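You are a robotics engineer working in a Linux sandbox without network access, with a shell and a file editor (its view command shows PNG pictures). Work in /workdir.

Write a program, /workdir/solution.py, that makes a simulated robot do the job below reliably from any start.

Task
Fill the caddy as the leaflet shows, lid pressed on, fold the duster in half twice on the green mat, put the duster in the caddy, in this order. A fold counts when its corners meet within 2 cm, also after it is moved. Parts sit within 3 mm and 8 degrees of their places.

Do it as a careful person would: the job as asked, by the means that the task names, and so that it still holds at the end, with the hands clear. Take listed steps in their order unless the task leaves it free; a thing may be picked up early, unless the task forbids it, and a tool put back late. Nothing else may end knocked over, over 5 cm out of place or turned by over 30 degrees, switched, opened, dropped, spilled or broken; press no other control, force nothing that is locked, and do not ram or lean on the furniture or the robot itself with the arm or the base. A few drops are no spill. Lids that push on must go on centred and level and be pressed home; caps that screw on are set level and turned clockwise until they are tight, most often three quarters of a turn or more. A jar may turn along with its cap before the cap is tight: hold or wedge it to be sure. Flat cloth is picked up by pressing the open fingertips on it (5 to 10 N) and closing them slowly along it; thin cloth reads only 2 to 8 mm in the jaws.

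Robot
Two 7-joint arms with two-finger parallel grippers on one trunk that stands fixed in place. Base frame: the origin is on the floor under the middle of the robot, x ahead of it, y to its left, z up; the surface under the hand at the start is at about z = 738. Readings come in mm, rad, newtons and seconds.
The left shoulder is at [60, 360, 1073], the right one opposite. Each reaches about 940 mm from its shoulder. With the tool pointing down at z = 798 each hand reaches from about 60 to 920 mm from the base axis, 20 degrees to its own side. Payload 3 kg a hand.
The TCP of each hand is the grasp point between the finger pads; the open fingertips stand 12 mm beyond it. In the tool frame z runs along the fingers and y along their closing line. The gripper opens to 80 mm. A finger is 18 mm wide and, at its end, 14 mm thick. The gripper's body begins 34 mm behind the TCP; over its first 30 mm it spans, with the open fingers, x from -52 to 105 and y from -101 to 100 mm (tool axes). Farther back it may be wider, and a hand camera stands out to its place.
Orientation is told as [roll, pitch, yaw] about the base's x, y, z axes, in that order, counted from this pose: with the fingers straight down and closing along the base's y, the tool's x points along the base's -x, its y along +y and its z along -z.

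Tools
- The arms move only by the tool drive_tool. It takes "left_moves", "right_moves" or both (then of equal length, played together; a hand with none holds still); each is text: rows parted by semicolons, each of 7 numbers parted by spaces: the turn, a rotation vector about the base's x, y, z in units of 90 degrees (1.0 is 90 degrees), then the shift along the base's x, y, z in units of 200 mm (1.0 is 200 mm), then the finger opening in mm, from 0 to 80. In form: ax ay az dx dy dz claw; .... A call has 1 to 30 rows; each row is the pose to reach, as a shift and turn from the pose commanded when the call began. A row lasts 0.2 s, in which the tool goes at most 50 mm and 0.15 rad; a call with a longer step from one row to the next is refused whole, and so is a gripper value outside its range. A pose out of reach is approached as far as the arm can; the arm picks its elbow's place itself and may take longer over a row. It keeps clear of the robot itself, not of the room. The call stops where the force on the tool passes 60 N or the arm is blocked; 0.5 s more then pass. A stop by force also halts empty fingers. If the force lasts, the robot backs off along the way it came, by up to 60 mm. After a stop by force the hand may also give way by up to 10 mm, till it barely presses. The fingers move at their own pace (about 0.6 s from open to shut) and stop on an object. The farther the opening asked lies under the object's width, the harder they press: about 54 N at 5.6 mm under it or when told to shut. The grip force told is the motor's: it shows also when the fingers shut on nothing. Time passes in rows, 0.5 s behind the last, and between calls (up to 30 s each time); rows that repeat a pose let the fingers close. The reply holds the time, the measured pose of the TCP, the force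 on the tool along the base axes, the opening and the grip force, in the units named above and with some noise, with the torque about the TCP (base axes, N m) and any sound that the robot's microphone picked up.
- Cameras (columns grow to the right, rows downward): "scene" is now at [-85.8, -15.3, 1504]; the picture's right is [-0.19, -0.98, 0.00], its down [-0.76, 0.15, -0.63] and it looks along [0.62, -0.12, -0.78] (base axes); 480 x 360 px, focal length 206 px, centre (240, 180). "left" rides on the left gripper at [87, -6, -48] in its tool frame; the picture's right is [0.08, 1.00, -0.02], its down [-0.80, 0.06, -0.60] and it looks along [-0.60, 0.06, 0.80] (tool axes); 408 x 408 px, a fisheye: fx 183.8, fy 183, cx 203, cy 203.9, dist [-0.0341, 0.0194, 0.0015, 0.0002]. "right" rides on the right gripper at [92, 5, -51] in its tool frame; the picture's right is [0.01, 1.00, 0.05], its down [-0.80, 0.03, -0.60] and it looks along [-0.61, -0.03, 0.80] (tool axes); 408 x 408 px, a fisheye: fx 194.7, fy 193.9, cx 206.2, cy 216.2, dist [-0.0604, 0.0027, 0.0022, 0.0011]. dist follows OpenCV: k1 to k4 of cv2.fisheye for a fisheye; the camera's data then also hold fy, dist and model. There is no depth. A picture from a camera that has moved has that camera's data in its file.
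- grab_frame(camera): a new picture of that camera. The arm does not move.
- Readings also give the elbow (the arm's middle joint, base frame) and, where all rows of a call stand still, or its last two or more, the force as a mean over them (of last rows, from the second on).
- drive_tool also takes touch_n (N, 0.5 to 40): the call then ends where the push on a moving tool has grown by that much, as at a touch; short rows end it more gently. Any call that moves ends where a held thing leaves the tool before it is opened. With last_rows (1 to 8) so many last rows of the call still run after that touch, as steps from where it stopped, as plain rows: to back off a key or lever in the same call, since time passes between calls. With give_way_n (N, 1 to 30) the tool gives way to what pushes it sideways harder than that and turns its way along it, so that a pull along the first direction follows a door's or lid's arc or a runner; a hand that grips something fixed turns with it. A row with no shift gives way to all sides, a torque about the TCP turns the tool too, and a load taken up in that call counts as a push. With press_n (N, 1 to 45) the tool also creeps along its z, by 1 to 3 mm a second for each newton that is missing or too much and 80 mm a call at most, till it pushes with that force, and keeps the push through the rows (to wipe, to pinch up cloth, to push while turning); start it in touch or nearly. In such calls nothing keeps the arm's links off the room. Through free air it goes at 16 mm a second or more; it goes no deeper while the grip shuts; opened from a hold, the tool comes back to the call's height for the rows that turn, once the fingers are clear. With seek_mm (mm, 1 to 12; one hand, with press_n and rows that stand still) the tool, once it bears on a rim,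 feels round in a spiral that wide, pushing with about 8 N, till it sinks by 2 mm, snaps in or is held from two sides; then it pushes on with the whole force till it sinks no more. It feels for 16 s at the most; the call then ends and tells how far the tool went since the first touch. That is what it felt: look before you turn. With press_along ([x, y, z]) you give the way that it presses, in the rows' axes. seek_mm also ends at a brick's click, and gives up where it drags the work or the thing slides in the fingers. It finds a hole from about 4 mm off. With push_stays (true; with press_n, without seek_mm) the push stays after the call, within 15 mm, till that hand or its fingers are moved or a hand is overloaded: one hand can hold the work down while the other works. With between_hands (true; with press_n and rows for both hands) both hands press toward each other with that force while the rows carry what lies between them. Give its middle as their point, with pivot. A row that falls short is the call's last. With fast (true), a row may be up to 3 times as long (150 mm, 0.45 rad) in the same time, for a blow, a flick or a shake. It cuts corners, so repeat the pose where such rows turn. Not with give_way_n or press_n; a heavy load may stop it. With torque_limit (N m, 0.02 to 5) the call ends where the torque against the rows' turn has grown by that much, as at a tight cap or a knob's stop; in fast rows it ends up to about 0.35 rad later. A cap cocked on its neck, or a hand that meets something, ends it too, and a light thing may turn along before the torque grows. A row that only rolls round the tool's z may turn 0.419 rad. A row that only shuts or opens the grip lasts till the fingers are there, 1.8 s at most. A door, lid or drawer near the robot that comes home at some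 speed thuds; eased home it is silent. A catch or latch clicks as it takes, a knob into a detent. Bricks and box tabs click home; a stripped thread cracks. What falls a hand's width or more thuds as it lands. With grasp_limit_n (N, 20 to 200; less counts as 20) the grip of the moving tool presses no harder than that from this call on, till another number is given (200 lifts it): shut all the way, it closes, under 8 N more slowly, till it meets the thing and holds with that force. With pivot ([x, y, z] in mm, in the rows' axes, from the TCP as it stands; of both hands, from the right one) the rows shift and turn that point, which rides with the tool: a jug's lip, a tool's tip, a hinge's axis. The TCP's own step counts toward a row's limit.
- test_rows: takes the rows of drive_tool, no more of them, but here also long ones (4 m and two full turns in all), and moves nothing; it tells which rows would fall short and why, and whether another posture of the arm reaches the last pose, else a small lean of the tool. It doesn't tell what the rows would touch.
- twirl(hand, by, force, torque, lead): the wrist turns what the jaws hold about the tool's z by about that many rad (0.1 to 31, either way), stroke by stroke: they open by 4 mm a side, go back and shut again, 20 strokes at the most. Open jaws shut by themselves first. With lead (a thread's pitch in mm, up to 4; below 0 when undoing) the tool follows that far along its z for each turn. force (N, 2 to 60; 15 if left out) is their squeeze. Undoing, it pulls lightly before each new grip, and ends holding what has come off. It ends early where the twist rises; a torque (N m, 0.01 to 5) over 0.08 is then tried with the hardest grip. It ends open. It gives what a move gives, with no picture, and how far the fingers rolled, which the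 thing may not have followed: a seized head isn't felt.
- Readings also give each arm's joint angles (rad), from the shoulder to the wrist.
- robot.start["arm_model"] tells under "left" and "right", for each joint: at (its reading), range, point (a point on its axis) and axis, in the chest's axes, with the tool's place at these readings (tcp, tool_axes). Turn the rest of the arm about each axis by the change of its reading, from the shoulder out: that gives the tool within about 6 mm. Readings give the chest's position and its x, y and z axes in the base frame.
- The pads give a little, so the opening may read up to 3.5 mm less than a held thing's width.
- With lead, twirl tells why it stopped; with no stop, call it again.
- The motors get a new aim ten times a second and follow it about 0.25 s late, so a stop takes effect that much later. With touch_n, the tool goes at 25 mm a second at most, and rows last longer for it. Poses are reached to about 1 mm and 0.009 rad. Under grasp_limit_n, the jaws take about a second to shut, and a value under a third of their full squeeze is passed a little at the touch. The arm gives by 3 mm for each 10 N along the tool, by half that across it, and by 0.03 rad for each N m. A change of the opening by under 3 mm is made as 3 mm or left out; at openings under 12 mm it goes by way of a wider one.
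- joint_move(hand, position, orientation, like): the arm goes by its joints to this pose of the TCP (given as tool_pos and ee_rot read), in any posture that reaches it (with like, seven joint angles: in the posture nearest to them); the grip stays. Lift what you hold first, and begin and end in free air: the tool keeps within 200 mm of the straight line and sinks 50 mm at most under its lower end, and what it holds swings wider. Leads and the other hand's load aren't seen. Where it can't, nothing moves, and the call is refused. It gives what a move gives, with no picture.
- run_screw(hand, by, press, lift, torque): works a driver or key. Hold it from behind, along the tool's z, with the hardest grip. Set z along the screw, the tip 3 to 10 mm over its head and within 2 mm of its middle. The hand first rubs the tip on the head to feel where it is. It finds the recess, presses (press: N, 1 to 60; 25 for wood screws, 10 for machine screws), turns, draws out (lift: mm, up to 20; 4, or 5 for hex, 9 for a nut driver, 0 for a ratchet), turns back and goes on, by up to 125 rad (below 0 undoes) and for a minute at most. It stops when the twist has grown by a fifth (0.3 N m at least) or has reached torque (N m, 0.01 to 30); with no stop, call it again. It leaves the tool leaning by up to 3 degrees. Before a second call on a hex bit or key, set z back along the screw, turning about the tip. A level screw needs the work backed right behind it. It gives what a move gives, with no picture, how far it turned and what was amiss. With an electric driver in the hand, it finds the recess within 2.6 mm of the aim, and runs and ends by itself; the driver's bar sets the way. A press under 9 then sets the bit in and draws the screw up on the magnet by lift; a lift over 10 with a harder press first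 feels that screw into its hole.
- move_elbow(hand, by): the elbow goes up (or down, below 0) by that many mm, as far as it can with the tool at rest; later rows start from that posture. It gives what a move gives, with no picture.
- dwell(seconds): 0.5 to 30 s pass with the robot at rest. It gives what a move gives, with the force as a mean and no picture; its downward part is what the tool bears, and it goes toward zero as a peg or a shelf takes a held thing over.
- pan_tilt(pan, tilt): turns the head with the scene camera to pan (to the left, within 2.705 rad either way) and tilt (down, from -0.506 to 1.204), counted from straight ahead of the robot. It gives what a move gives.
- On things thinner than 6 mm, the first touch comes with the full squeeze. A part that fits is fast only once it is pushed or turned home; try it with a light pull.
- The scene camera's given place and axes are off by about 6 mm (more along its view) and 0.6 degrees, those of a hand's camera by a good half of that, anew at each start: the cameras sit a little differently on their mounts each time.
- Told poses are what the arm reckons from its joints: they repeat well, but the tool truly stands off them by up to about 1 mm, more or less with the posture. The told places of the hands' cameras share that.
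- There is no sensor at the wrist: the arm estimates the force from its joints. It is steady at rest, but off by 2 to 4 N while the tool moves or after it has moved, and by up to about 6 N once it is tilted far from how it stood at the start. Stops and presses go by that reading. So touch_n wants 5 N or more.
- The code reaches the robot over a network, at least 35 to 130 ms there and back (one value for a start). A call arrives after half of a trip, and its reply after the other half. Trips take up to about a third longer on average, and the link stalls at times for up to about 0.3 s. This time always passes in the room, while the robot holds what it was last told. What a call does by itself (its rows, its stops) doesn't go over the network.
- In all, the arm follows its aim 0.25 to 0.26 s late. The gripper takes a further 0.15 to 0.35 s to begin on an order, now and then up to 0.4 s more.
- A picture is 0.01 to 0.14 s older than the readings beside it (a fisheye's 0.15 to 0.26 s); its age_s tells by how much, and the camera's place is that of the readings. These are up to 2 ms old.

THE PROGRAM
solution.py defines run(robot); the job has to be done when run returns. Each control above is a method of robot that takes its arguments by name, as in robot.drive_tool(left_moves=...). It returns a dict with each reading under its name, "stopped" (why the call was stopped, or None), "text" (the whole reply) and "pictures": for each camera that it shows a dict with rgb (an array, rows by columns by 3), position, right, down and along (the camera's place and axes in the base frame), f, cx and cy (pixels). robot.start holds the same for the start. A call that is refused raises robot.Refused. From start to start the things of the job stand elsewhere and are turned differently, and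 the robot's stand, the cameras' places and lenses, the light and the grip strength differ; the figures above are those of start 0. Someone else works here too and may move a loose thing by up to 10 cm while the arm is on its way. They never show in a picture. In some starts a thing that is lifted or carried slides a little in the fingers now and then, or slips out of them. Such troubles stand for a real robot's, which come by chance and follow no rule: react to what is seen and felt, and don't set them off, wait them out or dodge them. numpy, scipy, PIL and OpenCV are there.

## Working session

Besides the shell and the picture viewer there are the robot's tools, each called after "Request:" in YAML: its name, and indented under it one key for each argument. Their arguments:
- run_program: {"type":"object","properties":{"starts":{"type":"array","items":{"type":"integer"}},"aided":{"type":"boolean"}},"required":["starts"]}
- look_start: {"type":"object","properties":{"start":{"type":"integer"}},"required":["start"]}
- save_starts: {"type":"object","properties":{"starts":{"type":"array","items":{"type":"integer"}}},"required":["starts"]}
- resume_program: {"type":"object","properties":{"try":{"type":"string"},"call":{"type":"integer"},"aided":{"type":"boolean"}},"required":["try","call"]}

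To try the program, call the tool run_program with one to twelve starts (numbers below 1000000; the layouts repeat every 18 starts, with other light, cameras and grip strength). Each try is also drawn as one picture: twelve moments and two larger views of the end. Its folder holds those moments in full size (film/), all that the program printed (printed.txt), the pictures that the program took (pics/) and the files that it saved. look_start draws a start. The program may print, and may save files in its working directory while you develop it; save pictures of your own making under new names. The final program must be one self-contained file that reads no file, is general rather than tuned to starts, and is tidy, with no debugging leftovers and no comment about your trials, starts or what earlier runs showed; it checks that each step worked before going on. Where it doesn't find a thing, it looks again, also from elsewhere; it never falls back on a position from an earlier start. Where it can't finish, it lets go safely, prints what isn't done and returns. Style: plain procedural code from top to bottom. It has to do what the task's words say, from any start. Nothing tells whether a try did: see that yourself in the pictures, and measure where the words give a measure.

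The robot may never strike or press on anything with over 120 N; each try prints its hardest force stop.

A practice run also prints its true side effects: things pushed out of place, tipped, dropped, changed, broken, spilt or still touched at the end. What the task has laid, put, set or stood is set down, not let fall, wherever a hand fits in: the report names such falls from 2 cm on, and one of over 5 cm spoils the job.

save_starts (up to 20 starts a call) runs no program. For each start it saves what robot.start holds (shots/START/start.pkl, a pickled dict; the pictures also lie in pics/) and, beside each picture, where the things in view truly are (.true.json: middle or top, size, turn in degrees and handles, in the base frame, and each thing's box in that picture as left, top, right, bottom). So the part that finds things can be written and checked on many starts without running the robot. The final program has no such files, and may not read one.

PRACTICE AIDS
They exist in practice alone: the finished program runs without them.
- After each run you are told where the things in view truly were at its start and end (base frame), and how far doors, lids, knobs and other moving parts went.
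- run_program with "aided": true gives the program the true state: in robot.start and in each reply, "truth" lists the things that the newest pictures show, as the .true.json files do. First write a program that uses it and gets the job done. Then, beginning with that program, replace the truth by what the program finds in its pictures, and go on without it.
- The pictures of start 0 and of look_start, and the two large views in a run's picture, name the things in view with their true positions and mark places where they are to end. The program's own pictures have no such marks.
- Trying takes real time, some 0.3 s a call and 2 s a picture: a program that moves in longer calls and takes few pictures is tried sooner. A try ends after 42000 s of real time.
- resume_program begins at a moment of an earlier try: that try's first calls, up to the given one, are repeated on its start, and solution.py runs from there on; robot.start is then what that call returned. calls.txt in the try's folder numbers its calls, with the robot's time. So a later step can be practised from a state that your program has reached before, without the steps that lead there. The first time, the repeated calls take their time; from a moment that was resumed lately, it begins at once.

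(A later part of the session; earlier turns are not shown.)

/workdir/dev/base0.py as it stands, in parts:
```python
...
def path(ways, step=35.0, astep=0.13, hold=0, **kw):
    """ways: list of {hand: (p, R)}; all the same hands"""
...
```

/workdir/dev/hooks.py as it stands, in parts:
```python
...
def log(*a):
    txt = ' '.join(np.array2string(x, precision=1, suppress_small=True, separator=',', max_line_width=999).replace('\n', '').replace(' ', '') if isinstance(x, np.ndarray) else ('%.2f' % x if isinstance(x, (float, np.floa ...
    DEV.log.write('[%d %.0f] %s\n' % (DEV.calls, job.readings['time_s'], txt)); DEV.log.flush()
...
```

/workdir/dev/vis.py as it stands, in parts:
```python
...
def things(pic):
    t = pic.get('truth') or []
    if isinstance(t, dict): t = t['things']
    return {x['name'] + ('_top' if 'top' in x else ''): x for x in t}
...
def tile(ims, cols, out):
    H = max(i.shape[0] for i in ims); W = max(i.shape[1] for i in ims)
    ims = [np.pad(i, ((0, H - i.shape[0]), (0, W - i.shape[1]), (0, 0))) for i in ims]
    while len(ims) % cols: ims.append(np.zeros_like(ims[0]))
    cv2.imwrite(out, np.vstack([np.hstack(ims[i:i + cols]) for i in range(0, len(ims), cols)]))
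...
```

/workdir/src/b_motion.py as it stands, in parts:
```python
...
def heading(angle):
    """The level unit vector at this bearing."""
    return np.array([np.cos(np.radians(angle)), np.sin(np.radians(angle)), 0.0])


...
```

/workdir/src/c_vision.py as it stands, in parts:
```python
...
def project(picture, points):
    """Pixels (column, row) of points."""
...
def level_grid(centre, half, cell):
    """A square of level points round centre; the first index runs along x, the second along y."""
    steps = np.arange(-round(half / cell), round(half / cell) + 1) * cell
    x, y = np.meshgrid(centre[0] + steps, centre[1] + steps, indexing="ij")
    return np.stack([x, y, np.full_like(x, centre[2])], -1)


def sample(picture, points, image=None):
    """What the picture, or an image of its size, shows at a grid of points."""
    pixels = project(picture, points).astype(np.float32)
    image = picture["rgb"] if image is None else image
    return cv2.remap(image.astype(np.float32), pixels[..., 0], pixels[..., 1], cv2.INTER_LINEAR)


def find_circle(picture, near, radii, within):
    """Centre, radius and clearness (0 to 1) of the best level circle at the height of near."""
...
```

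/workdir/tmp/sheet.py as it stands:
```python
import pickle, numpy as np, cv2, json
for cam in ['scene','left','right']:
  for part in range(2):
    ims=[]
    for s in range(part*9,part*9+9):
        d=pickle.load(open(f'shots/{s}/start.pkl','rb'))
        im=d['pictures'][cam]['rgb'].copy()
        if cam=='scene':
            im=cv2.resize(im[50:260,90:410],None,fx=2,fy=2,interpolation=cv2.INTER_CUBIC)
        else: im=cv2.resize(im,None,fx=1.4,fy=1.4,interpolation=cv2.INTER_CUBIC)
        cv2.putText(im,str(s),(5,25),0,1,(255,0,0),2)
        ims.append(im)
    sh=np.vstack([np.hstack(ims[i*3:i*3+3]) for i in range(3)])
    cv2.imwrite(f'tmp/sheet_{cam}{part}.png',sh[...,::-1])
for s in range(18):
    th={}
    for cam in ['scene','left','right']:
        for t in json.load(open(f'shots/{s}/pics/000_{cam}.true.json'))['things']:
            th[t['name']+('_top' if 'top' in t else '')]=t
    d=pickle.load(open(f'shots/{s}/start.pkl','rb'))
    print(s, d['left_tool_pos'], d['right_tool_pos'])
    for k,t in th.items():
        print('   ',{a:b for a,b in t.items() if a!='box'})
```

```bash
cd /workdir && cat dev/vis.py dev/sheet.py dev/crop.py; ls runs/034_start3; cat runs/034_start3/log.txt | head -60
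```

```text
import sys, pickle, glob, os, numpy as np, cv2
def project(pic, pts):
    A = np.array([pic['right'], pic['down'], pic['along']], float)
    q = (np.asarray(pts, float) - np.array(pic['position'], float)) @ A.T
    if pic.get('model') == 'fisheye':
        r = np.hypot(q[..., 0], q[..., 1]) + 1e-9
        th = np.arctan2(r, q[..., 2]); k = pic['dist']
        s = th * (1 + k[0] * th**2 + k[1] * th**4 + k[2] * th**6 + k[3] * th**8) / r
    else: s = 1 / np.maximum(q[..., 2], 1e-6)
    return np.stack([pic['cx'] + pic['f'] * q[..., 0] * s, pic['cy'] + pic.get('fy', pic['f']) * q[..., 1] * s], -1)
def things(pic):
    t = pic.get('truth') or []
    if isinstance(t, dict): t = t['things']
    return {x['name'] + ('_top' if 'top' in x else ''): x for x in t}
def ortho(pic, c, z, half=160, res=1.0):
    g = np.arange(-half, half, res)
    X, Y = np.meshgrid(c[0] - g, c[1] - g, indexing='ij')
    uv = project(pic, np.stack([X, Y, np.full_like(X, z)], -1)).astype(np.float32)
    return cv2.remap(pic['rgb'][..., ::-1].copy(), uv[..., 0], uv[..., 1], cv2.INTER_CUBIC)
def tile(ims, cols, out):
    H = max(i.shape[0] for i in ims); W = max(i.shape[1] for i in ims)
    ims = [np.pad(i, ((0, H - i.shape[0]), (0, W - i.shape[1]), (0, 0))) for i in ims]
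    while len(ims) % cols: ims.append(np.zeros_like(ims[0]))
    cv2.imwrite(out, np.vstack([np.hstack(ims[i:i + cols]) for i in range(0, len(ims), cols)]))
COL = [(0, 0, 255), (255, 0, 0), (255, 0, 255), (255, 255, 255)]
def label(f): return f.split('/')[-2].split('_')[-1][5:] + ':' + os.path.basename(f)[5:-4]
if __name__ == '__main__':
    mode, out, cols, half, res = sys.argv[1], sys.argv[2], int(sys.argv[3]), float(sys.argv[4]), float(sys.argv[5])
    ims = []
    for f in sys.argv[6:]:
        p = pickle.load(open(f, 'rb')); T = things(p)
        if 'duster' not in T: continue
        d = T['duster']; c = np.array(d['centre']); cs = np.array(d['own_corners'])
        if mode == 'top':
            z = T['green mat_top']['top'][2] if 'green mat_top' in T else cs[:, 2].min()
            im = ortho(p, c, z, half, res); o = np.array(p['position'])
            q = o + (cs - o) * ((z - o[2]) / (cs[:, 2] - o[2]))[:, None]
            uv = np.stack([c[1] - q[:, 1] + half, c[0] - q[:, 0] + half], 1) / res
        else:
            m = project(p, c); M = np.array([[1 / res, 0, (half - m[0]) / res], [0, 1 / res, (half - m[1]) / res]])
            if p.get('model') == 'fisheye': M = -M + [[0, 0, 2 * half / res]] * 2
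            im = cv2.warpAffine(p['rgb'][..., ::-1].copy(), M, (int(2 * half / res),) * 2, flags=cv2.INTER_CUBIC)
            uv = project(p, cs) @ M[:, :2].T + M[:, 2]
        for i, u in enumerate(uv): cv2.circle(im, tuple(int(x) for x in u), 7, COL[i], 1)
        cv2.putText(im, label(f), (3, 15), 0, 0.5, (0, 0, 255), 1); ims.append(im)
    tile(ims, cols, out)
import sys, glob, pickle, numpy as np, cv2, os
def sheet(files, out, cols=3, scale=1.5, flip=True):
    ims=[]
    for f in files:
        if f.endswith('.pkl'): im=pickle.load(open(f,'rb'))['rgb'][...,::-1].copy()
        else: im=cv2.imread(f)
        if flip and im.shape[0]==im.shape[1]==408: im=im[::-1,::-1].copy()
        im=cv2.resize(im,None,fx=scale,fy=scale,interpolation=cv2.INTER_CUBIC)
        cv2.putText(im,os.path.basename(f)[:-4],(3,15),0,0.5,(0,0,255),1)
        ims.append(im)
    H=max(i.shape[0] for i in ims);W=max(i.shape[1] for i in ims)
    ims=[np.pad(i,((0,H-i.shape[0]),(0,W-i.shape[1]),(0,0))) for i in ims]
    while len(ims)%cols: ims.append(np.zeros_like(ims[0]))
    cv2.imwrite(out,np.vstack([np.hstack(ims[i:i+cols]) for i in range(0,len(ims),cols)]))
if __name__=='__main__':
    sheet(sys.argv[4:],sys.argv[1],int(sys.argv[2]),float(sys.argv[3]))
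import sys, pickle, numpy as np, cv2, os
out, cols, sc = sys.argv[1], int(sys.argv[2]), float(sys.argv[3])
x0,y0,x1,y1=map(int,sys.argv[4].split(','))
ims=[]
for f in sys.argv[5:]:
    im=pickle.load(open(f,'rb'))['rgb'][...,::-1] if f.endswith('pkl') else cv2.imread(f)
    if im.shape[0]==408: im=im[::-1,::-1]
    im=cv2.resize(im[y0:y1,x0:x1].copy(),None,fx=sc,fy=sc,interpolation=cv2.INTER_CUBIC)
    cv2.putText(im,os.path.basename(f)[:-4],(3,15),0,0.5,(0,0,255),1); ims.append(im)
while len(ims)%cols: ims.append(np.zeros_like(ims[0]))
cv2.imwrite(out,np.vstack([np.hstack(ims[i:i+cols]) for i in range(0,len(ims),cols)]))
calls.txt
film
film.png
log.txt
pics
printed.txt
snap_001_left_over.pkl
snap_002_right_over.pkl
snap_003_left_over.pkl
snap_004_right_over.pkl
snap_005_right_leaf.pkl
snap_006_right_caddy.pkl
snap_007_right_recess.pkl
snap_008_right_hole.pkl
snap_009_left_tin.pkl
snap_010_left_lid.pkl
snap_011_left_brush.pkl
solution.py
[24 30] {'stopped': None, 'text': 'left hand would fall short: row 2 (row 2: the arm is stretched; short by 640.0 mm and 0.0 rad; no clear posture reaches the last pose from here)', 'left hand would fall short': 'row 2 (row 2: the arm is stretched; short by 640.0 mm and 0.0 rad; no clear posture reaches the last pose from here)', 'truth': [{'name': 'wax tin', 'centre': [849.0, 59.0, 763.0], 'size': [58.0, 58.0, 43.0], 'yaw': 62.0, 'tilt': 0, 'foot_top_z': [742.0, 785.0]}, {'name': 'wax brush', 'centre': [763.0, 132.0, 752.0], 'size': [24.0, 24.0, 131.0], 'yaw': 160.0, 'tilt': 88, 'foot_top_z': [734.0, 769.0]}, {'name': 'tin lid', 'centre': [697.0, -116.0, 748.0], 'size': [60.0, 60.0, 12.0], 'yaw': 44.0, 'tilt': 0, 'foot_top_z': [742.0, 754.0]}, {'name': 'duster', 'centre': [610.0, 118.0, 758.0], 'corners': [[712.0, 151.0, 743.0], [575.0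, 209.0, 743.0], [494.0, 57.0, 743.0], [697.0, 80.0, 765.0]], 'top_z': 797.0, 'own_corners': [[712.0, 151.0, 743.0], [697.0, 80.0, 765.0], [496.0, 85.0, 743.0], [575.0, 209.0, 743.0]], 'lies_open': 0.26}, {'name': 'green mat', 'top': [758.0, -185.0, 742.0], 'size': [930.0, 690.0], 'yaw': -101.0}, {'name': 'caddy', 'top': [640.0, -460.0, 748.0], 'size': [210.0, 210.0], 'yaw': -103.0}, {'name': 'caddy', 'centre': [603.0, -451.0, 758.0], 'size': [232.0, 309.0, 32.0], 'yaw': -103.0, 'tilt': 0, 'foot_top_z': [742.0, 774.0]}, {'name': 'ladder rung', 'centre': [448.0, -668.0, 839.0], 'size': [23.0, 15.0, 199.0], 'yaw': -101.0, 'tilt': 0, 'foot_top_z': [740.0, 938.0]}, {'name': 'ladder rung', 'centre': [561.0, -687.0, 847.0], 'size': [23.0, 15.0, 199.0], 'yaw': -72.0, 'tilt': 0, 'foot_top_z': [748.0, 946.0]}, {'name': 'ladder rung', 'centre': [504.0, -706.0, 847.0], 'size': [23.0, 15.0, 199.0], 'yaw': -72.0, 'tilt': 0, 'foot_top_z': [748.0, 946.0]}, {'name': 'rung stand', 'centre': [504.0, -706.0, 757.0], 'size': [179.0, 60.0, 34.0], 'yaw': 18.0, 'tilt': 0, 'foot_top_z': [740.0, 773.0]}], 'pictures': {}}
[24 30] {'stopped': None, 'text': 'every row is in reach', 'every row is in reach': '', 'truth': [{'name': 'wax tin', 'centre': [849.0, 59.0, 763.0], 'size': [58.0, 58.0, 43.0], 'yaw': 62.0, 'tilt': 0, 'foot_top_z': [742.0, 785.0]}, {'name': 'wax brush', 'centre': [763.0, 132.0, 752.0], 'size': [24.0, 24.0, 131.0], 'yaw': 160.0, 'tilt': 88, 'foot_top_z': [734.0, 769.0]}, {'name': 'tin lid', 'centre': [697.0, -116.0, 748.0], 'size': [60.0, 60.0, 12.0], 'yaw': 44.0, 'tilt': 0, 'foot_top_z': [742.0, 754.0]}, {'name': 'duster', 'centre': [610.0, 118.0, 758.0], 'corners': [[712.0, 151.0, 743.0], [575.0, 209.0, 743.0], [494.0, 57.0, 743.0], [697.0, 80.0, 765.0]], 'top_z': 797.0, 'own_corners':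 [[712.0, 151.0, 743.0], [697.0, 80.0, 765.0], [496.0, 85.0, 743.0], [575.0, 209.0, 743.0]], 'lies_open': 0.26}, {'name': 'green mat', 'top': [758.0, -185.0, 742.0], 'size': [930.0, 690.0], 'yaw': -101.0}, {'name': 'caddy', 'top': [640.0, -460.0, 748.0], 'size': [210.0, 210.0], 'yaw': -103.0}, {'name': 'caddy', 'centre': [603.0, -451.0, 758.0], 'size': [232.0, 309.0, 32.0], 'yaw': -103.0, 'tilt': 0, 'foot_top_z': [742.0, 774.0]}, {'name': 'ladder rung', 'centre': [448.0, -668.0, 839.0], 'size': [23.0, 15.0, 199.0], 'yaw': -101.0, 'tilt': 0, 'foot_top_z': [740.0, 938.0]}, {'name': 'ladder rung', 'centre': [561.0, -687.0, 847.0], 'size': [23.0, 15.0, 199.0], 'yaw': -72.0, 'tilt': 0, 'foot_top_z': [748.0, 946.0]}, {'name': 'ladder rung', 'centre': [504.0, -706.0, 847.0], 'size': [23.0, 15.0, 199.0], 'yaw': -72.0, 'tilt': 0, 'foot_top_z': [748.0, 946.0]}, {'name': 'rung stand', 'centre': [504.0, -706.0, 757.0], 'size': [179.0, 60.0, 34.0], 'yaw': 18.0, 'tilt': 0, 'foot_top_z': [740.0, 773.0]}], 'pictures': {}}
```

```bash
cd /workdir && cat dev/x_collect.py; python dev/sheet.py tmp/a.png 4 1.0 runs/034_start3/snap_0*.pkl shots/3/pics/000_scene.png
```

```text
def run(robot):
    dev_begin(robot)
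    move({h: (np.array([540., 30 + 230 * SIDE[h], 1060]), facing(0, 20)) for h in HANDS}, grip=80, hold=1)
    snap('left', 'over'); snap('right', 'over')
    move({h: (np.array([480., -150 + 200 * SIDE[h], 1060]), facing(0, 10)) for h in HANDS}, grip=0, hold=1)
    snap('left', 'over'); snap('right', 'over')
    job.table = true('green mat_top', 'top')[2]
    c = true('caddy'); a = DEV.truth['caddy']['yaw'] + 90
    l = true('waxing caddy leaflet'); b = DEV.truth['waxing caddy leaflet']['yaw'] + 90
    move({'left': (np.array([450., 350, 1000]), facing(0)), 'right': (above(l - 200 * heading(b), 170), facing(b, -35))}, grip=80, hold=1)
    snap('right', 'leaf')
    go('right', above(c + 20 * heading(a), 200), facing(a, 5), hold=1); snap('right', 'caddy')
    for s, nm in ((45, 'recess'), (-56, 'hole')):
        p = c - 108 * heading(a) + s * heading(a + 90)
        go('right', above(p + 90 * heading(a), 85), facing(a), hold=1); snap('right', nm)
    go('right', np.array([450., -350, 1000]), facing(0))
    for nm, hh in (('wax tin', 100), ('tin lid', 100), ('wax brush', 100)):
        p = true(nm); R = facing(bearing(p - SHOULDER['left']) - 170)
        go('left', above(p - 87 * R[:, 0], hh + 30), R); go('left', above(p - 87 * R[:, 0], hh), R, hold=1); snap('left', nm.split()[1])
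    log(robot.test_rows(left_moves='0 0 0 0 0 0.2 80; 0 0 0 4 0 0 80'))
    log(robot.test_rows(left_moves='0 0 0 0 0 0.2 80'))
```

View /workdir/tmp/a.png

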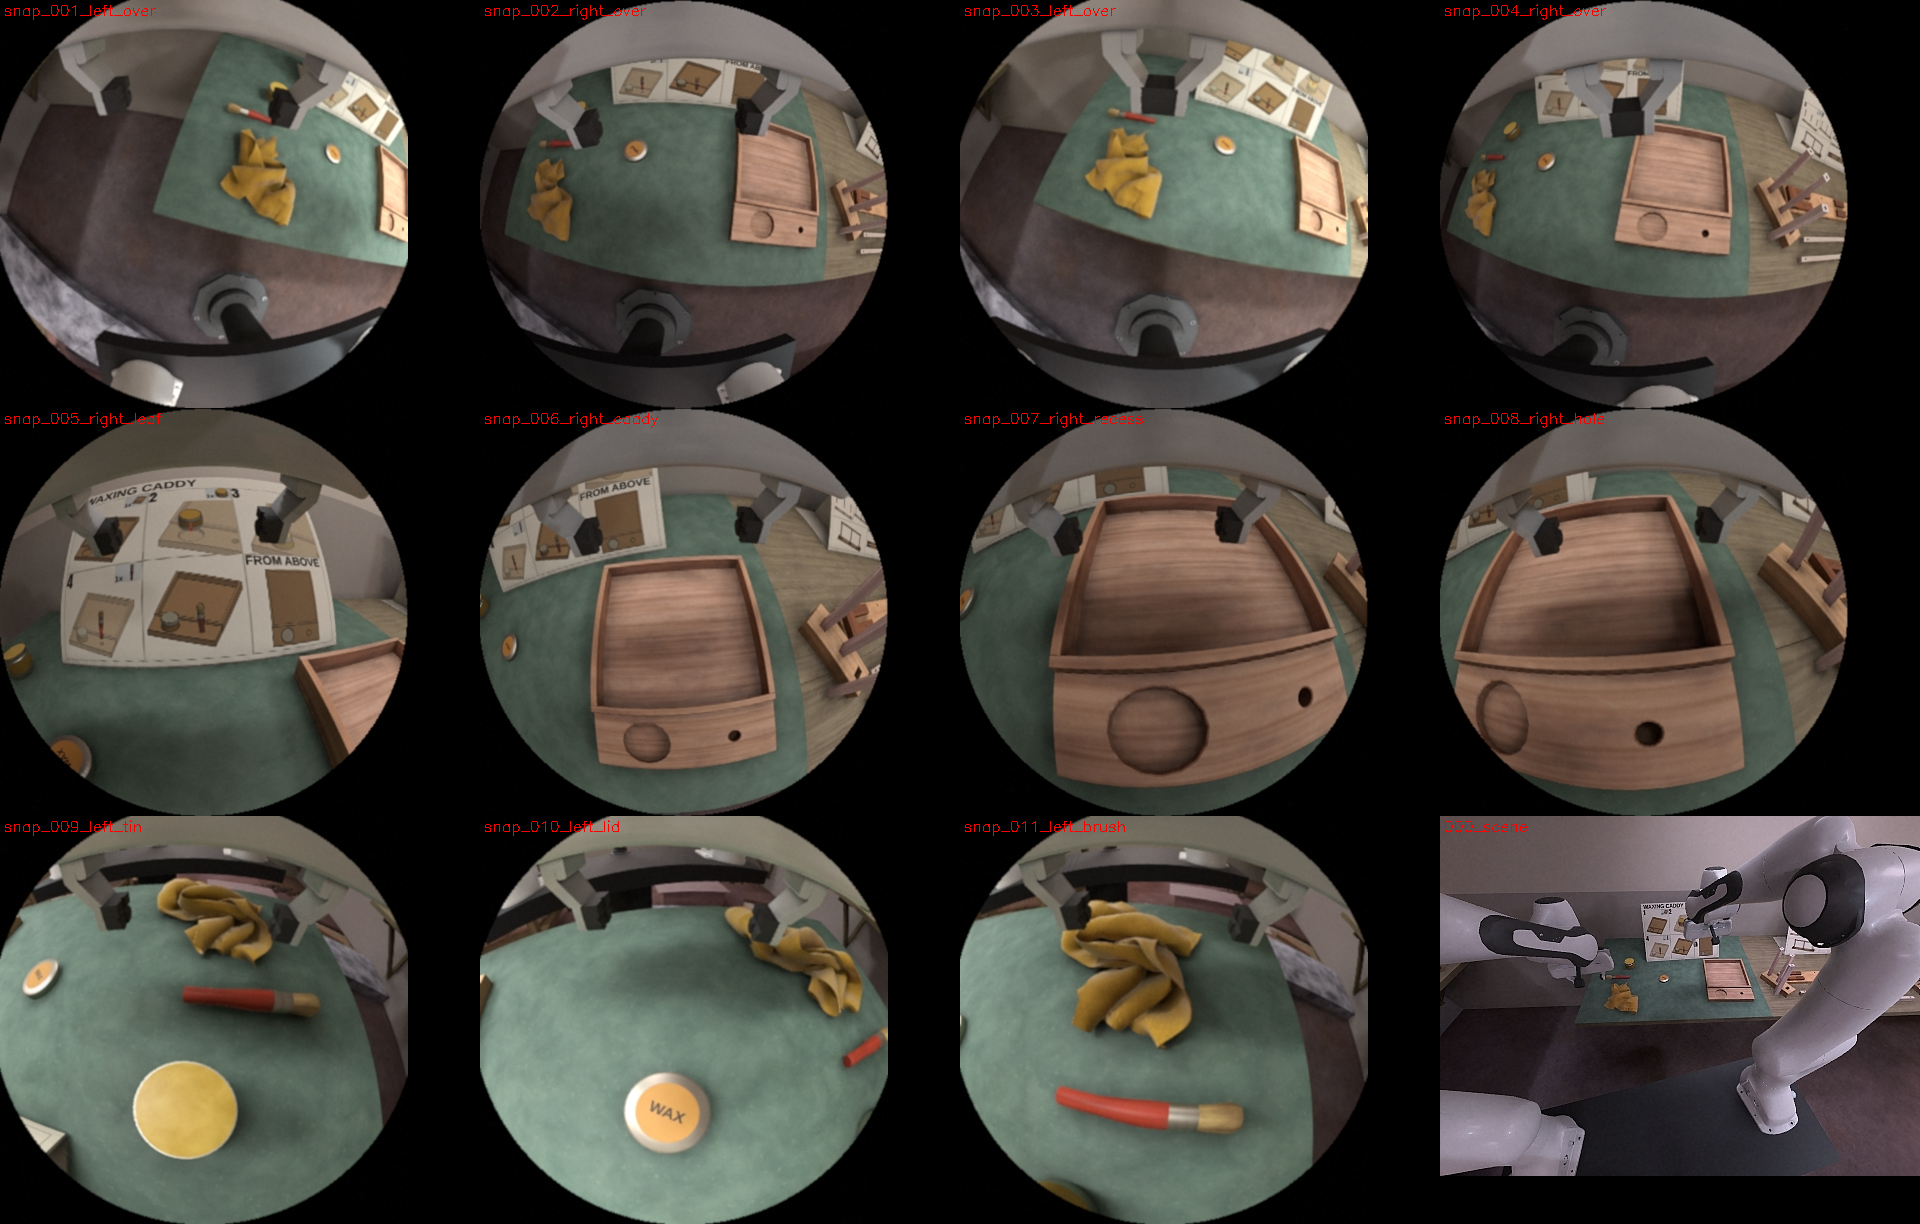

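```bash
cd /workdir && python dev/crop.py tmp/a.png 4 1.2 40,50,360,280 runs/034_start*/snap_005*.pkl
```

```text
(no output)
```

View /workdir/tmp/a.png

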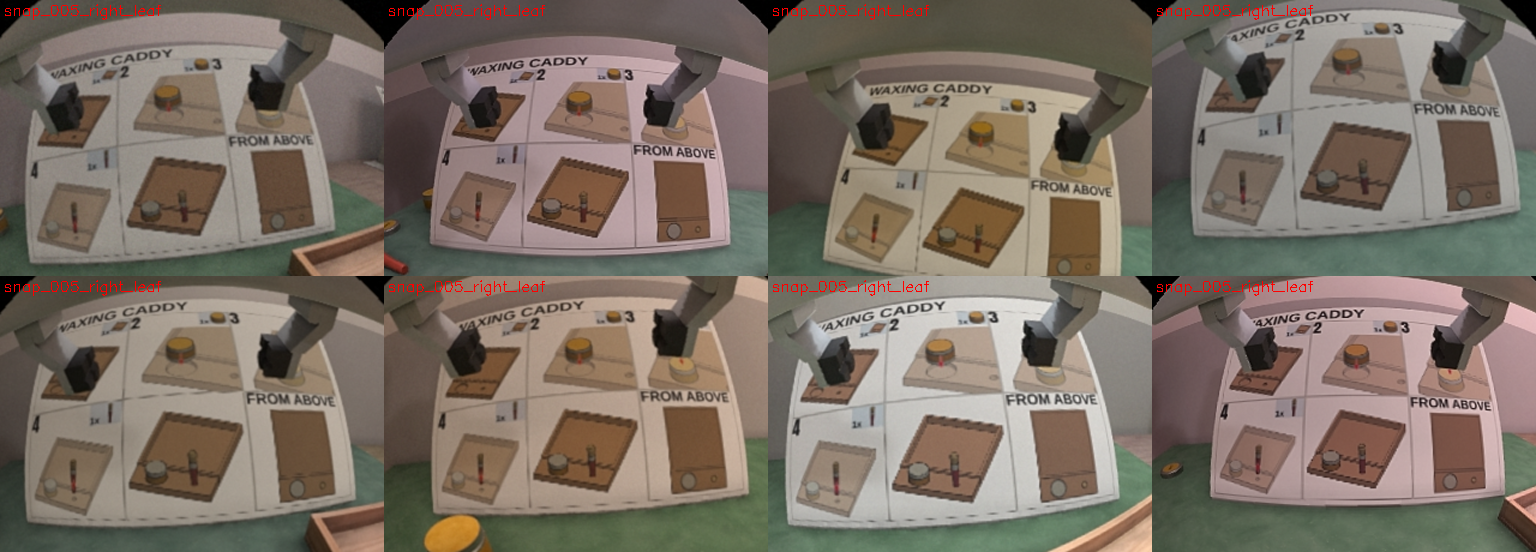

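```bash
cd /workdir && cat > dev/lib.py <<'EOF'
import sys, glob, pickle, json, os
sys.path.insert(0, '/workdir/dev')
import vis
for f in sorted(glob.glob('/workdir/src/*.py')): exec(compile(open(f).read(), f, 'exec'))
np.set_printoptions(precision=2, suppress=True, linewidth=200)
def fix(p):
    p.setdefault('place', np.array(p['position'], float)); p.setdefault('axes', np.array([p['right'], p['down'], p['along']], float)); return p
def load(f): return fix(pickle.load(open(f, 'rb')))
def alltruth(pics):
    T = {}
    for p in pics: T.update(vis.things(p))
    return T
EOF
cat > tmp/t1.py <<'EOF'
exec(open('/workdir/dev/lib.py').read())
for d in sorted(glob.glob('runs/034_start*')):
    pics=[load(f) for f in sorted(glob.glob(d+'/snap*over.pkl'))]; T=alltruth(pics)
    z=T['green mat_top']['top'][2]
    for p in pics[2:]:
        g=level_grid(np.array([600,-50,z]),250,5); L=np.log(sample(p,g)+8).reshape(-1,3); mat=np.median(L,0)
        out=[d[14:], 'mat', np.round([mat[0]-mat[1],mat[2]-mat[1],mat[1]],2)]
        b=T['wax brush']; 
        for nm,pt in (('tin',[*T['wax tin']['centre'][:2],T['wax tin']['foot_top_z'][1]]),('lid',[*T['tin lid']['centre'][:2],z+11]),('dus',T['duster']['centre']),('cad',T['caddy_top']['top']),('br',np.array(b['centre'])-30*heading(b['yaw']-90))):
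            v=np.median(np.log(sample(p,level_grid(np.array(pt,float),{'dus':40,'cad':60,'br':3}.get(nm,12),3))+8).reshape(-1,3),0)-mat
            out+= [nm, np.round([v[0]-v[1],v[2]-v[1],v[1]],2)]
        print(*out)
EOF
python tmp/t1.py
```

```text
12 mat [-0.14 -0.17  4.75] tin [0.17 0.15 0.27] lid [ 0.34 -0.57 -0.14] dus [ 0.39 -0.54 -0.18] cad [ 0.32 -0.03  0.47] br [ 0.24  0.01 -0.2 ]
12 mat [-0.16 -0.19  4.59] tin [ 0.41 -0.27  0.22] lid [ 0.39 -0.29 -0.16] dus [ 0.46 -0.46 -0.09] cad [0.38 0.03 0.47] br [ 0.58  0.08 -0.38]
13 mat [-0.14 -0.08  4.68] tin [ 0.29 -0.44  0.73] lid [ 0.37 -0.44  0.03] dus [ 0.31 -0.92  0.31] cad [ 0.32 -0.05  0.68] br [ 0.9  -0.16 -0.47]
13 mat [-0.11 -0.1   4.29] tin [ 0.4  -0.46  0.72] lid [ 0.4  -0.26 -0.04] dus [ 0.33 -0.59  0.43] cad [0.35 0.02 0.74] br [ 0.56 -0.02 -0.57]
14 mat [-0.02 -0.34  4.78] tin [0.22 0.17 0.03] lid [ 0.45 -0.79 -0.15] dus [ 0.51 -0.63 -0.28] cad [ 0.3  -0.03  0.51] br [ 0.26 -0.02 -0.02]
14 mat [-0.05 -0.1   4.61] tin [0.19 0.07 0.32] lid [ 0.35 -0.39 -0.2 ] dus [ 0.42 -0.42 -0.17] cad [ 0.35 -0.04  0.58] br [ 0.39 -0.   -0.38]
15 mat [-0.08 -0.18  4.91] tin [ 0.29 -0.49  0.4 ] lid [ 0.34 -0.46 -0.29] dus [ 0.44 -1.05 -0.11] cad [ 0.24 -0.    0.49] br [ 0.89  0.02 -0.47]
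15 mat [-0.16 -0.19  4.84] tin [ 0.4  -0.4   0.36] lid [ 0.34 -0.21 -0.33] dus [ 0.51 -0.69 -0.04] cad [0.25 0.2  0.07] br [ 0.84  0.11 -0.49]
16 mat [-0.17 -0.19  5.07] tin [ 0.32 -0.63  0.32] lid [ 0.42 -0.56 -0.08] dus [ 0.43 -0.53 -0.1 ] cad [ 0.19 -0.01  0.49] br [ 0.82  0.17 -0.69]
16 mat [-0.18 -0.21  4.68] tin [ 0.4  -0.93  0.34] lid [ 0.52 -0.81 -0.13] dus [ 0.5  -0.61 -0.05] cad [ 0.41 -0.03  0.5 ] br [ 0.86  0.13 -0.7 ]
17 mat [-0.25 -0.11  5.12] tin [ 0.37 -0.6   0.09] lid [ 0.43 -0.55 -0.17] dus [ 0.31 -0.63 -0.19] cad [ 0.29 -0.07  0.21] br [ 0.21 -0.02 -0.61]
17 mat [-0.18 -0.11  4.87] tin [ 0.38 -0.58  0.12] lid [ 0.39 -0.3  -0.22] dus [ 0.32 -0.65 -0.07] cad [ 0.33 -0.07  0.23] br [ 0.31 -0.11 -0.61]
3 mat [-0.13 -0.13  4.93] tin [ 0.2   0.09 -1.05] lid [ 0.4  -0.44  0.23] dus [ 0.39 -0.61 -0.06] cad [ 0.27 -0.06  0.5 ] br [ 0.54 -0.06 -0.81]
3 mat [-0.11 -0.17  4.48] tin [ 0.33 -0.46  0.31] lid [ 0.47 -0.4   0.22] dus [ 0.4  -0.4  -0.01] cad [0.35 0.02 0.55] br [ 0.91  0.04 -0.57]
4 mat [-0.19 -0.26  4.67] tin [ 0.37 -0.65  0.63] lid [ 0.5  -0.39  0.13] dus [ 0.42 -0.35 -0.08] cad [0.33 0.06 0.63] br [ 0.75 -0.01 -0.6 ]
4 mat [-0.08 -0.33  4.47] tin [ 0.44 -0.67  0.63] lid [ 0.6  -0.37  0.07] dus [ 0.46 -0.2  -0.04] cad [0.37 0.12 0.69] br [ 0.93  0.08 -0.6 ]
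5 mat [-0.11 -0.19  4.93] tin [ 0.19 -0.52  0.39] lid [ 0.4  -0.46  0.01] dus [ 0.29 -0.68 -0.15] cad [0.15 0.03 0.45] br [ 0.75  0.18 -0.57]
5 mat [-0.19 -0.27  4.97] tin [ 0.3  -0.57  0.36] lid [ 0.41 -0.22 -0.04] dus [ 0.33 -0.59 -0.07] cad [0.2  0.17 0.11] br [ 0.74  0.12 -0.79]
6 mat [-0.08 -0.2   4.85] tin [ 0.36 -0.49  0.36] lid [ 0.34 -0.16 -0.04] dus [ 0.37 -0.47  0.09] cad [0.28 0.07 0.52] br [ 0.19  0.12 -0.51]
6 mat [-0.2  -0.25  4.83] tin [ 0.42 -0.67  0.39] lid [ 0.4  -0.44 -0.08] dus [ 0.44 -0.59  0.17] cad [0.39 0.08 0.53] br [ 0.31  0.12 -0.59]
7 mat [-0.16 -0.13  4.74] tin [ 0.36 -0.32  0.31] lid [ 0.39 -0.64 -0.21] dus [ 0.39 -0.7  -0.51] cad [0.34 0.07 0.46] br [ 0.74 -0.14 -0.61]
7 mat [-0.07 -0.19  4.8 ] tin [ 0.39 -0.31  0.29] lid [ 0.37 -0.28 -0.3 ] dus [ 0.43 -0.53 -0.35] cad [0.35 0.11 0.47] br [ 0.7  -0.03 -0.87]
9 mat [-0.29 -0.21  4.78] tin [ 0.44 -0.56  0.22] lid [ 0.48 -0.32 -0.25] dus [ 0.39 -0.45 -0.14] cad [0.32 0.05 0.41] br [ 0.27 -0.08 -0.57]
9 mat [-0.2  -0.2   4.66] tin [ 0.46 -0.55  0.2 ] lid [ 0.37 -0.18 -0.4 ] dus [ 0.47 -0.62 -0.31] cad [0.44 0.08 0.47] br [ 0.39 -0.02 -0.19]
```

```bash
cd /workdir && cat > tmp/t2.py <<'EOF'
exec(open('/workdir/dev/lib.py').read())
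import time
ims=[]
for d in sorted(glob.glob('runs/034_start*')):
    fs=sorted(glob.glob(d+'/snap*.pkl'))
    if len(fs)<11: continue
    pics=[load(f) for f in fs]; T=alltruth(pics); z=T['green mat_top']['top'][2]
    out=[d[14:]]
    c=np.array(T['caddy']['centre']); a=T['caddy']['yaw']+90; s=T['caddy']['size'][1]/280
    t0=time.time()
    for k,nm,near,radii in ((8,'tin',np.array([*T['wax tin']['centre'][:2],T['wax tin']['foot_top_z'][1]]),(21,31)),(9,'lid',np.array([*T['tin lid']['centre'][:2],T['tin lid']['foot_top_z'][1]]),(16,24)),(9,'lidO',np.array([*T['tin lid']['centre'][:2],T['tin lid']['foot_top_z'][1]]),(24,34)),(6,'rec',np.array([*(c-108*s*heading(a)+43*s*heading(a+90))[:2],z+23*s]),(23,33)),(7,'hole',np.array([*(c-108*s*heading(a)-54*s*heading(a+90))[:2],z+23*s]),(6,10))):
        p=pics[k]; cc,r,sc=find_circle(p,near,radii,25)
        e=(cc-near)@p['tool'][1]
        out+=[nm,e[:2].round(1),r,round(float(sc),2)]
        im=sample(p,level_grid(cc,45,0.5))[...,::-1].astype(np.uint8).copy(); cv2.circle(im,(90,90),int(2*r),(0,0,255),1); ims.append(im)
    print(*out, T['wax tin']['size'],T['tin lid']['size'],T['caddy']['size'],T['wax brush']['size'], round(time.time()-t0,1))
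    for p in pics:
        if 'tool' in p and p is not None:
            g=level_grid(np.array([600,-50,z]),250,5); px=project(p,g); ok=np.hypot(px[...,0]-204,px[...,1]-204)<190
            L=np.log(sample(p,g)+8)[ok]; L=L[(L[:,0]-L[:,1])<np.percentile(L[:,0]-L[:,1],20)] if len(L) else L; mat=np.median(L,0)
            if d.endswith(('t3','t4')): print('    ',p['f'],np.round([mat[0]-mat[1],mat[2]-mat[1],mat[1]],2))
vis.tile(ims,10,'tmp/a.png')
EOF
python tmp/t2.py 2>&1 | grep -v Warn
```

```text
12 tin [-1.3  0.3] 24.0 0.97 lid [-1.2  0.7] 18.5 0.89 lidO [-1.5  0.8] 25.5 0.94 rec [ 3.4 -4.7] 27.5 0.91 hole [ 2.7 -4.6] 7.5 0.98 [53.0, 53.0, 39.0] [54.0, 54.0, 11.0] [211.0, 281.0, 29.0] [22.0, 22.0, 119.0] 0.6
14 tin [-1.5 -1. ] 23.5 0.97 lid [-0.6 -1.5] 18.5 0.92 lidO [-1.  -1.4] 25.0 0.92 rec [-2.6  3.6] 25.0 0.92 hole [-2.5  3.5] 7.0 0.98 [51.0, 51.0, 38.0] [53.0, 53.0, 10.0] [206.0, 275.0, 29.0] [21.0, 21.0, 116.0] 0.6
16 tin [17.3 -6.4] 22.0 0.1 lid [-0.3 -0.6] 20.5 0.9 lidO [-0.6 -0.6] 27.5 0.78 rec [1.6 0.6] 28.5 0.9 hole [0.8 0.9] 8.0 0.98 [57.0, 57.0, 42.0] [58.0, 58.0, 12.0] [226.0, 302.0, 31.0] [23.0, 23.0, 128.0] 0.6
17 tin [ 5.1 -0.9] 25.5 0.95 lid [ 4.7 -1.5] 19.5 0.88 lidO [ 4.4 -1.1] 26.5 0.88 rec [-3.7  0. ] 25.0 0.92 hole [-4.6 -0. ] 7.0 0.98 [51.0, 51.0, 38.0] [52.0, 52.0, 10.0] [204.0, 271.0, 28.0] [21.0, 21.0, 115.0] 0.6
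3 tin [ 0.5 -0. ] 29.0 0.97 lid [ 1.  -1.5] 22.0 0.85 lidO [ 1.1 -1.1] 30.0 0.87 rec [-3.1 -1.7] 29.0 0.93 hole [-2.5 -2. ] 8.0 0.99 [58.0, 58.0, 43.0] [60.0, 60.0, 12.0] [232.0, 309.0, 32.0] [24.0, 24.0, 131.0] 0.6
     192.1 [-0.18 -0.12  5.05]
     195.6 [-0.15 -0.13  4.53]
     192.1 [-0.18 -0.11  5.02]
     195.6 [-0.15 -0.13  4.55]
     195.6 [-0.16 -0.13  4.49]
     195.6 [-0.16 -0.13  4.48]
     195.6 [-0.17 -0.14  4.37]
     195.6 [-0.16 -0.13  4.51]
     192.1 [-0.16 -0.11  4.94]
     192.1 [-0.17 -0.12  4.94]
     192.1 [-0.16 -0.11  4.95]
4 tin [-4.  -2.8] 26.0 0.97 lid [-3.7 -3.8] 20.0 0.9 lidO [-3.9 -3.3] 27.5 0.91 rec [-2.6  1.6] 28.0 0.93 hole [-2.3  1.8] 8.0 0.98 [57.0, 57.0, 42.0] [58.0, 58.0, 12.0] [226.0, 301.0, 31.0] [23.0, 23.0, 128.0] 0.6
     191.5 [-0.25 -0.26  4.64]
     201.8 [-0.14 -0.32  4.57]
     191.5 [-0.26 -0.26  4.74]
     201.8 [-0.15 -0.33  4.53]
     201.8 [-0.15 -0.33  4.41]
     201.8 [-0.16 -0.33  4.69]
     201.8 [-0.15 -0.32  4.73]
     201.8 [-0.15 -0.32  4.76]
     191.5 [-0.25 -0.25  4.76]
     191.5 [-0.24 -0.25  4.68]
     191.5 [-0.24 -0.24  4.74]
6 tin [ 2.6 -1.8] 27.0 0.96 lid [ 1.2 -1.6] 20.5 0.89 lidO [ 0.8 -1.1] 28.0 0.92 rec [-5.4  0.7] 27.0 0.92 hole [-4.8  0.6] 7.5 0.99 [54.0, 54.0, 40.0] [56.0, 56.0, 11.0] [216.0, 288.0, 30.0] [22.0, 22.0, 122.0] 0.6
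7 tin [1.1 1.1] 25.5 0.97 lid [1.1 1.7] 19.5 0.9 lidO [0.7 1.7] 27.0 0.93 rec [-3.7 -2.9] 26.0 0.93 hole [-4.5 -3.1] 7.5 0.98 [53.0, 53.0, 39.0] [55.0, 55.0, 11.0] [212.0, 283.0, 29.0] [22.0, 22.0, 120.0] 0.6
```

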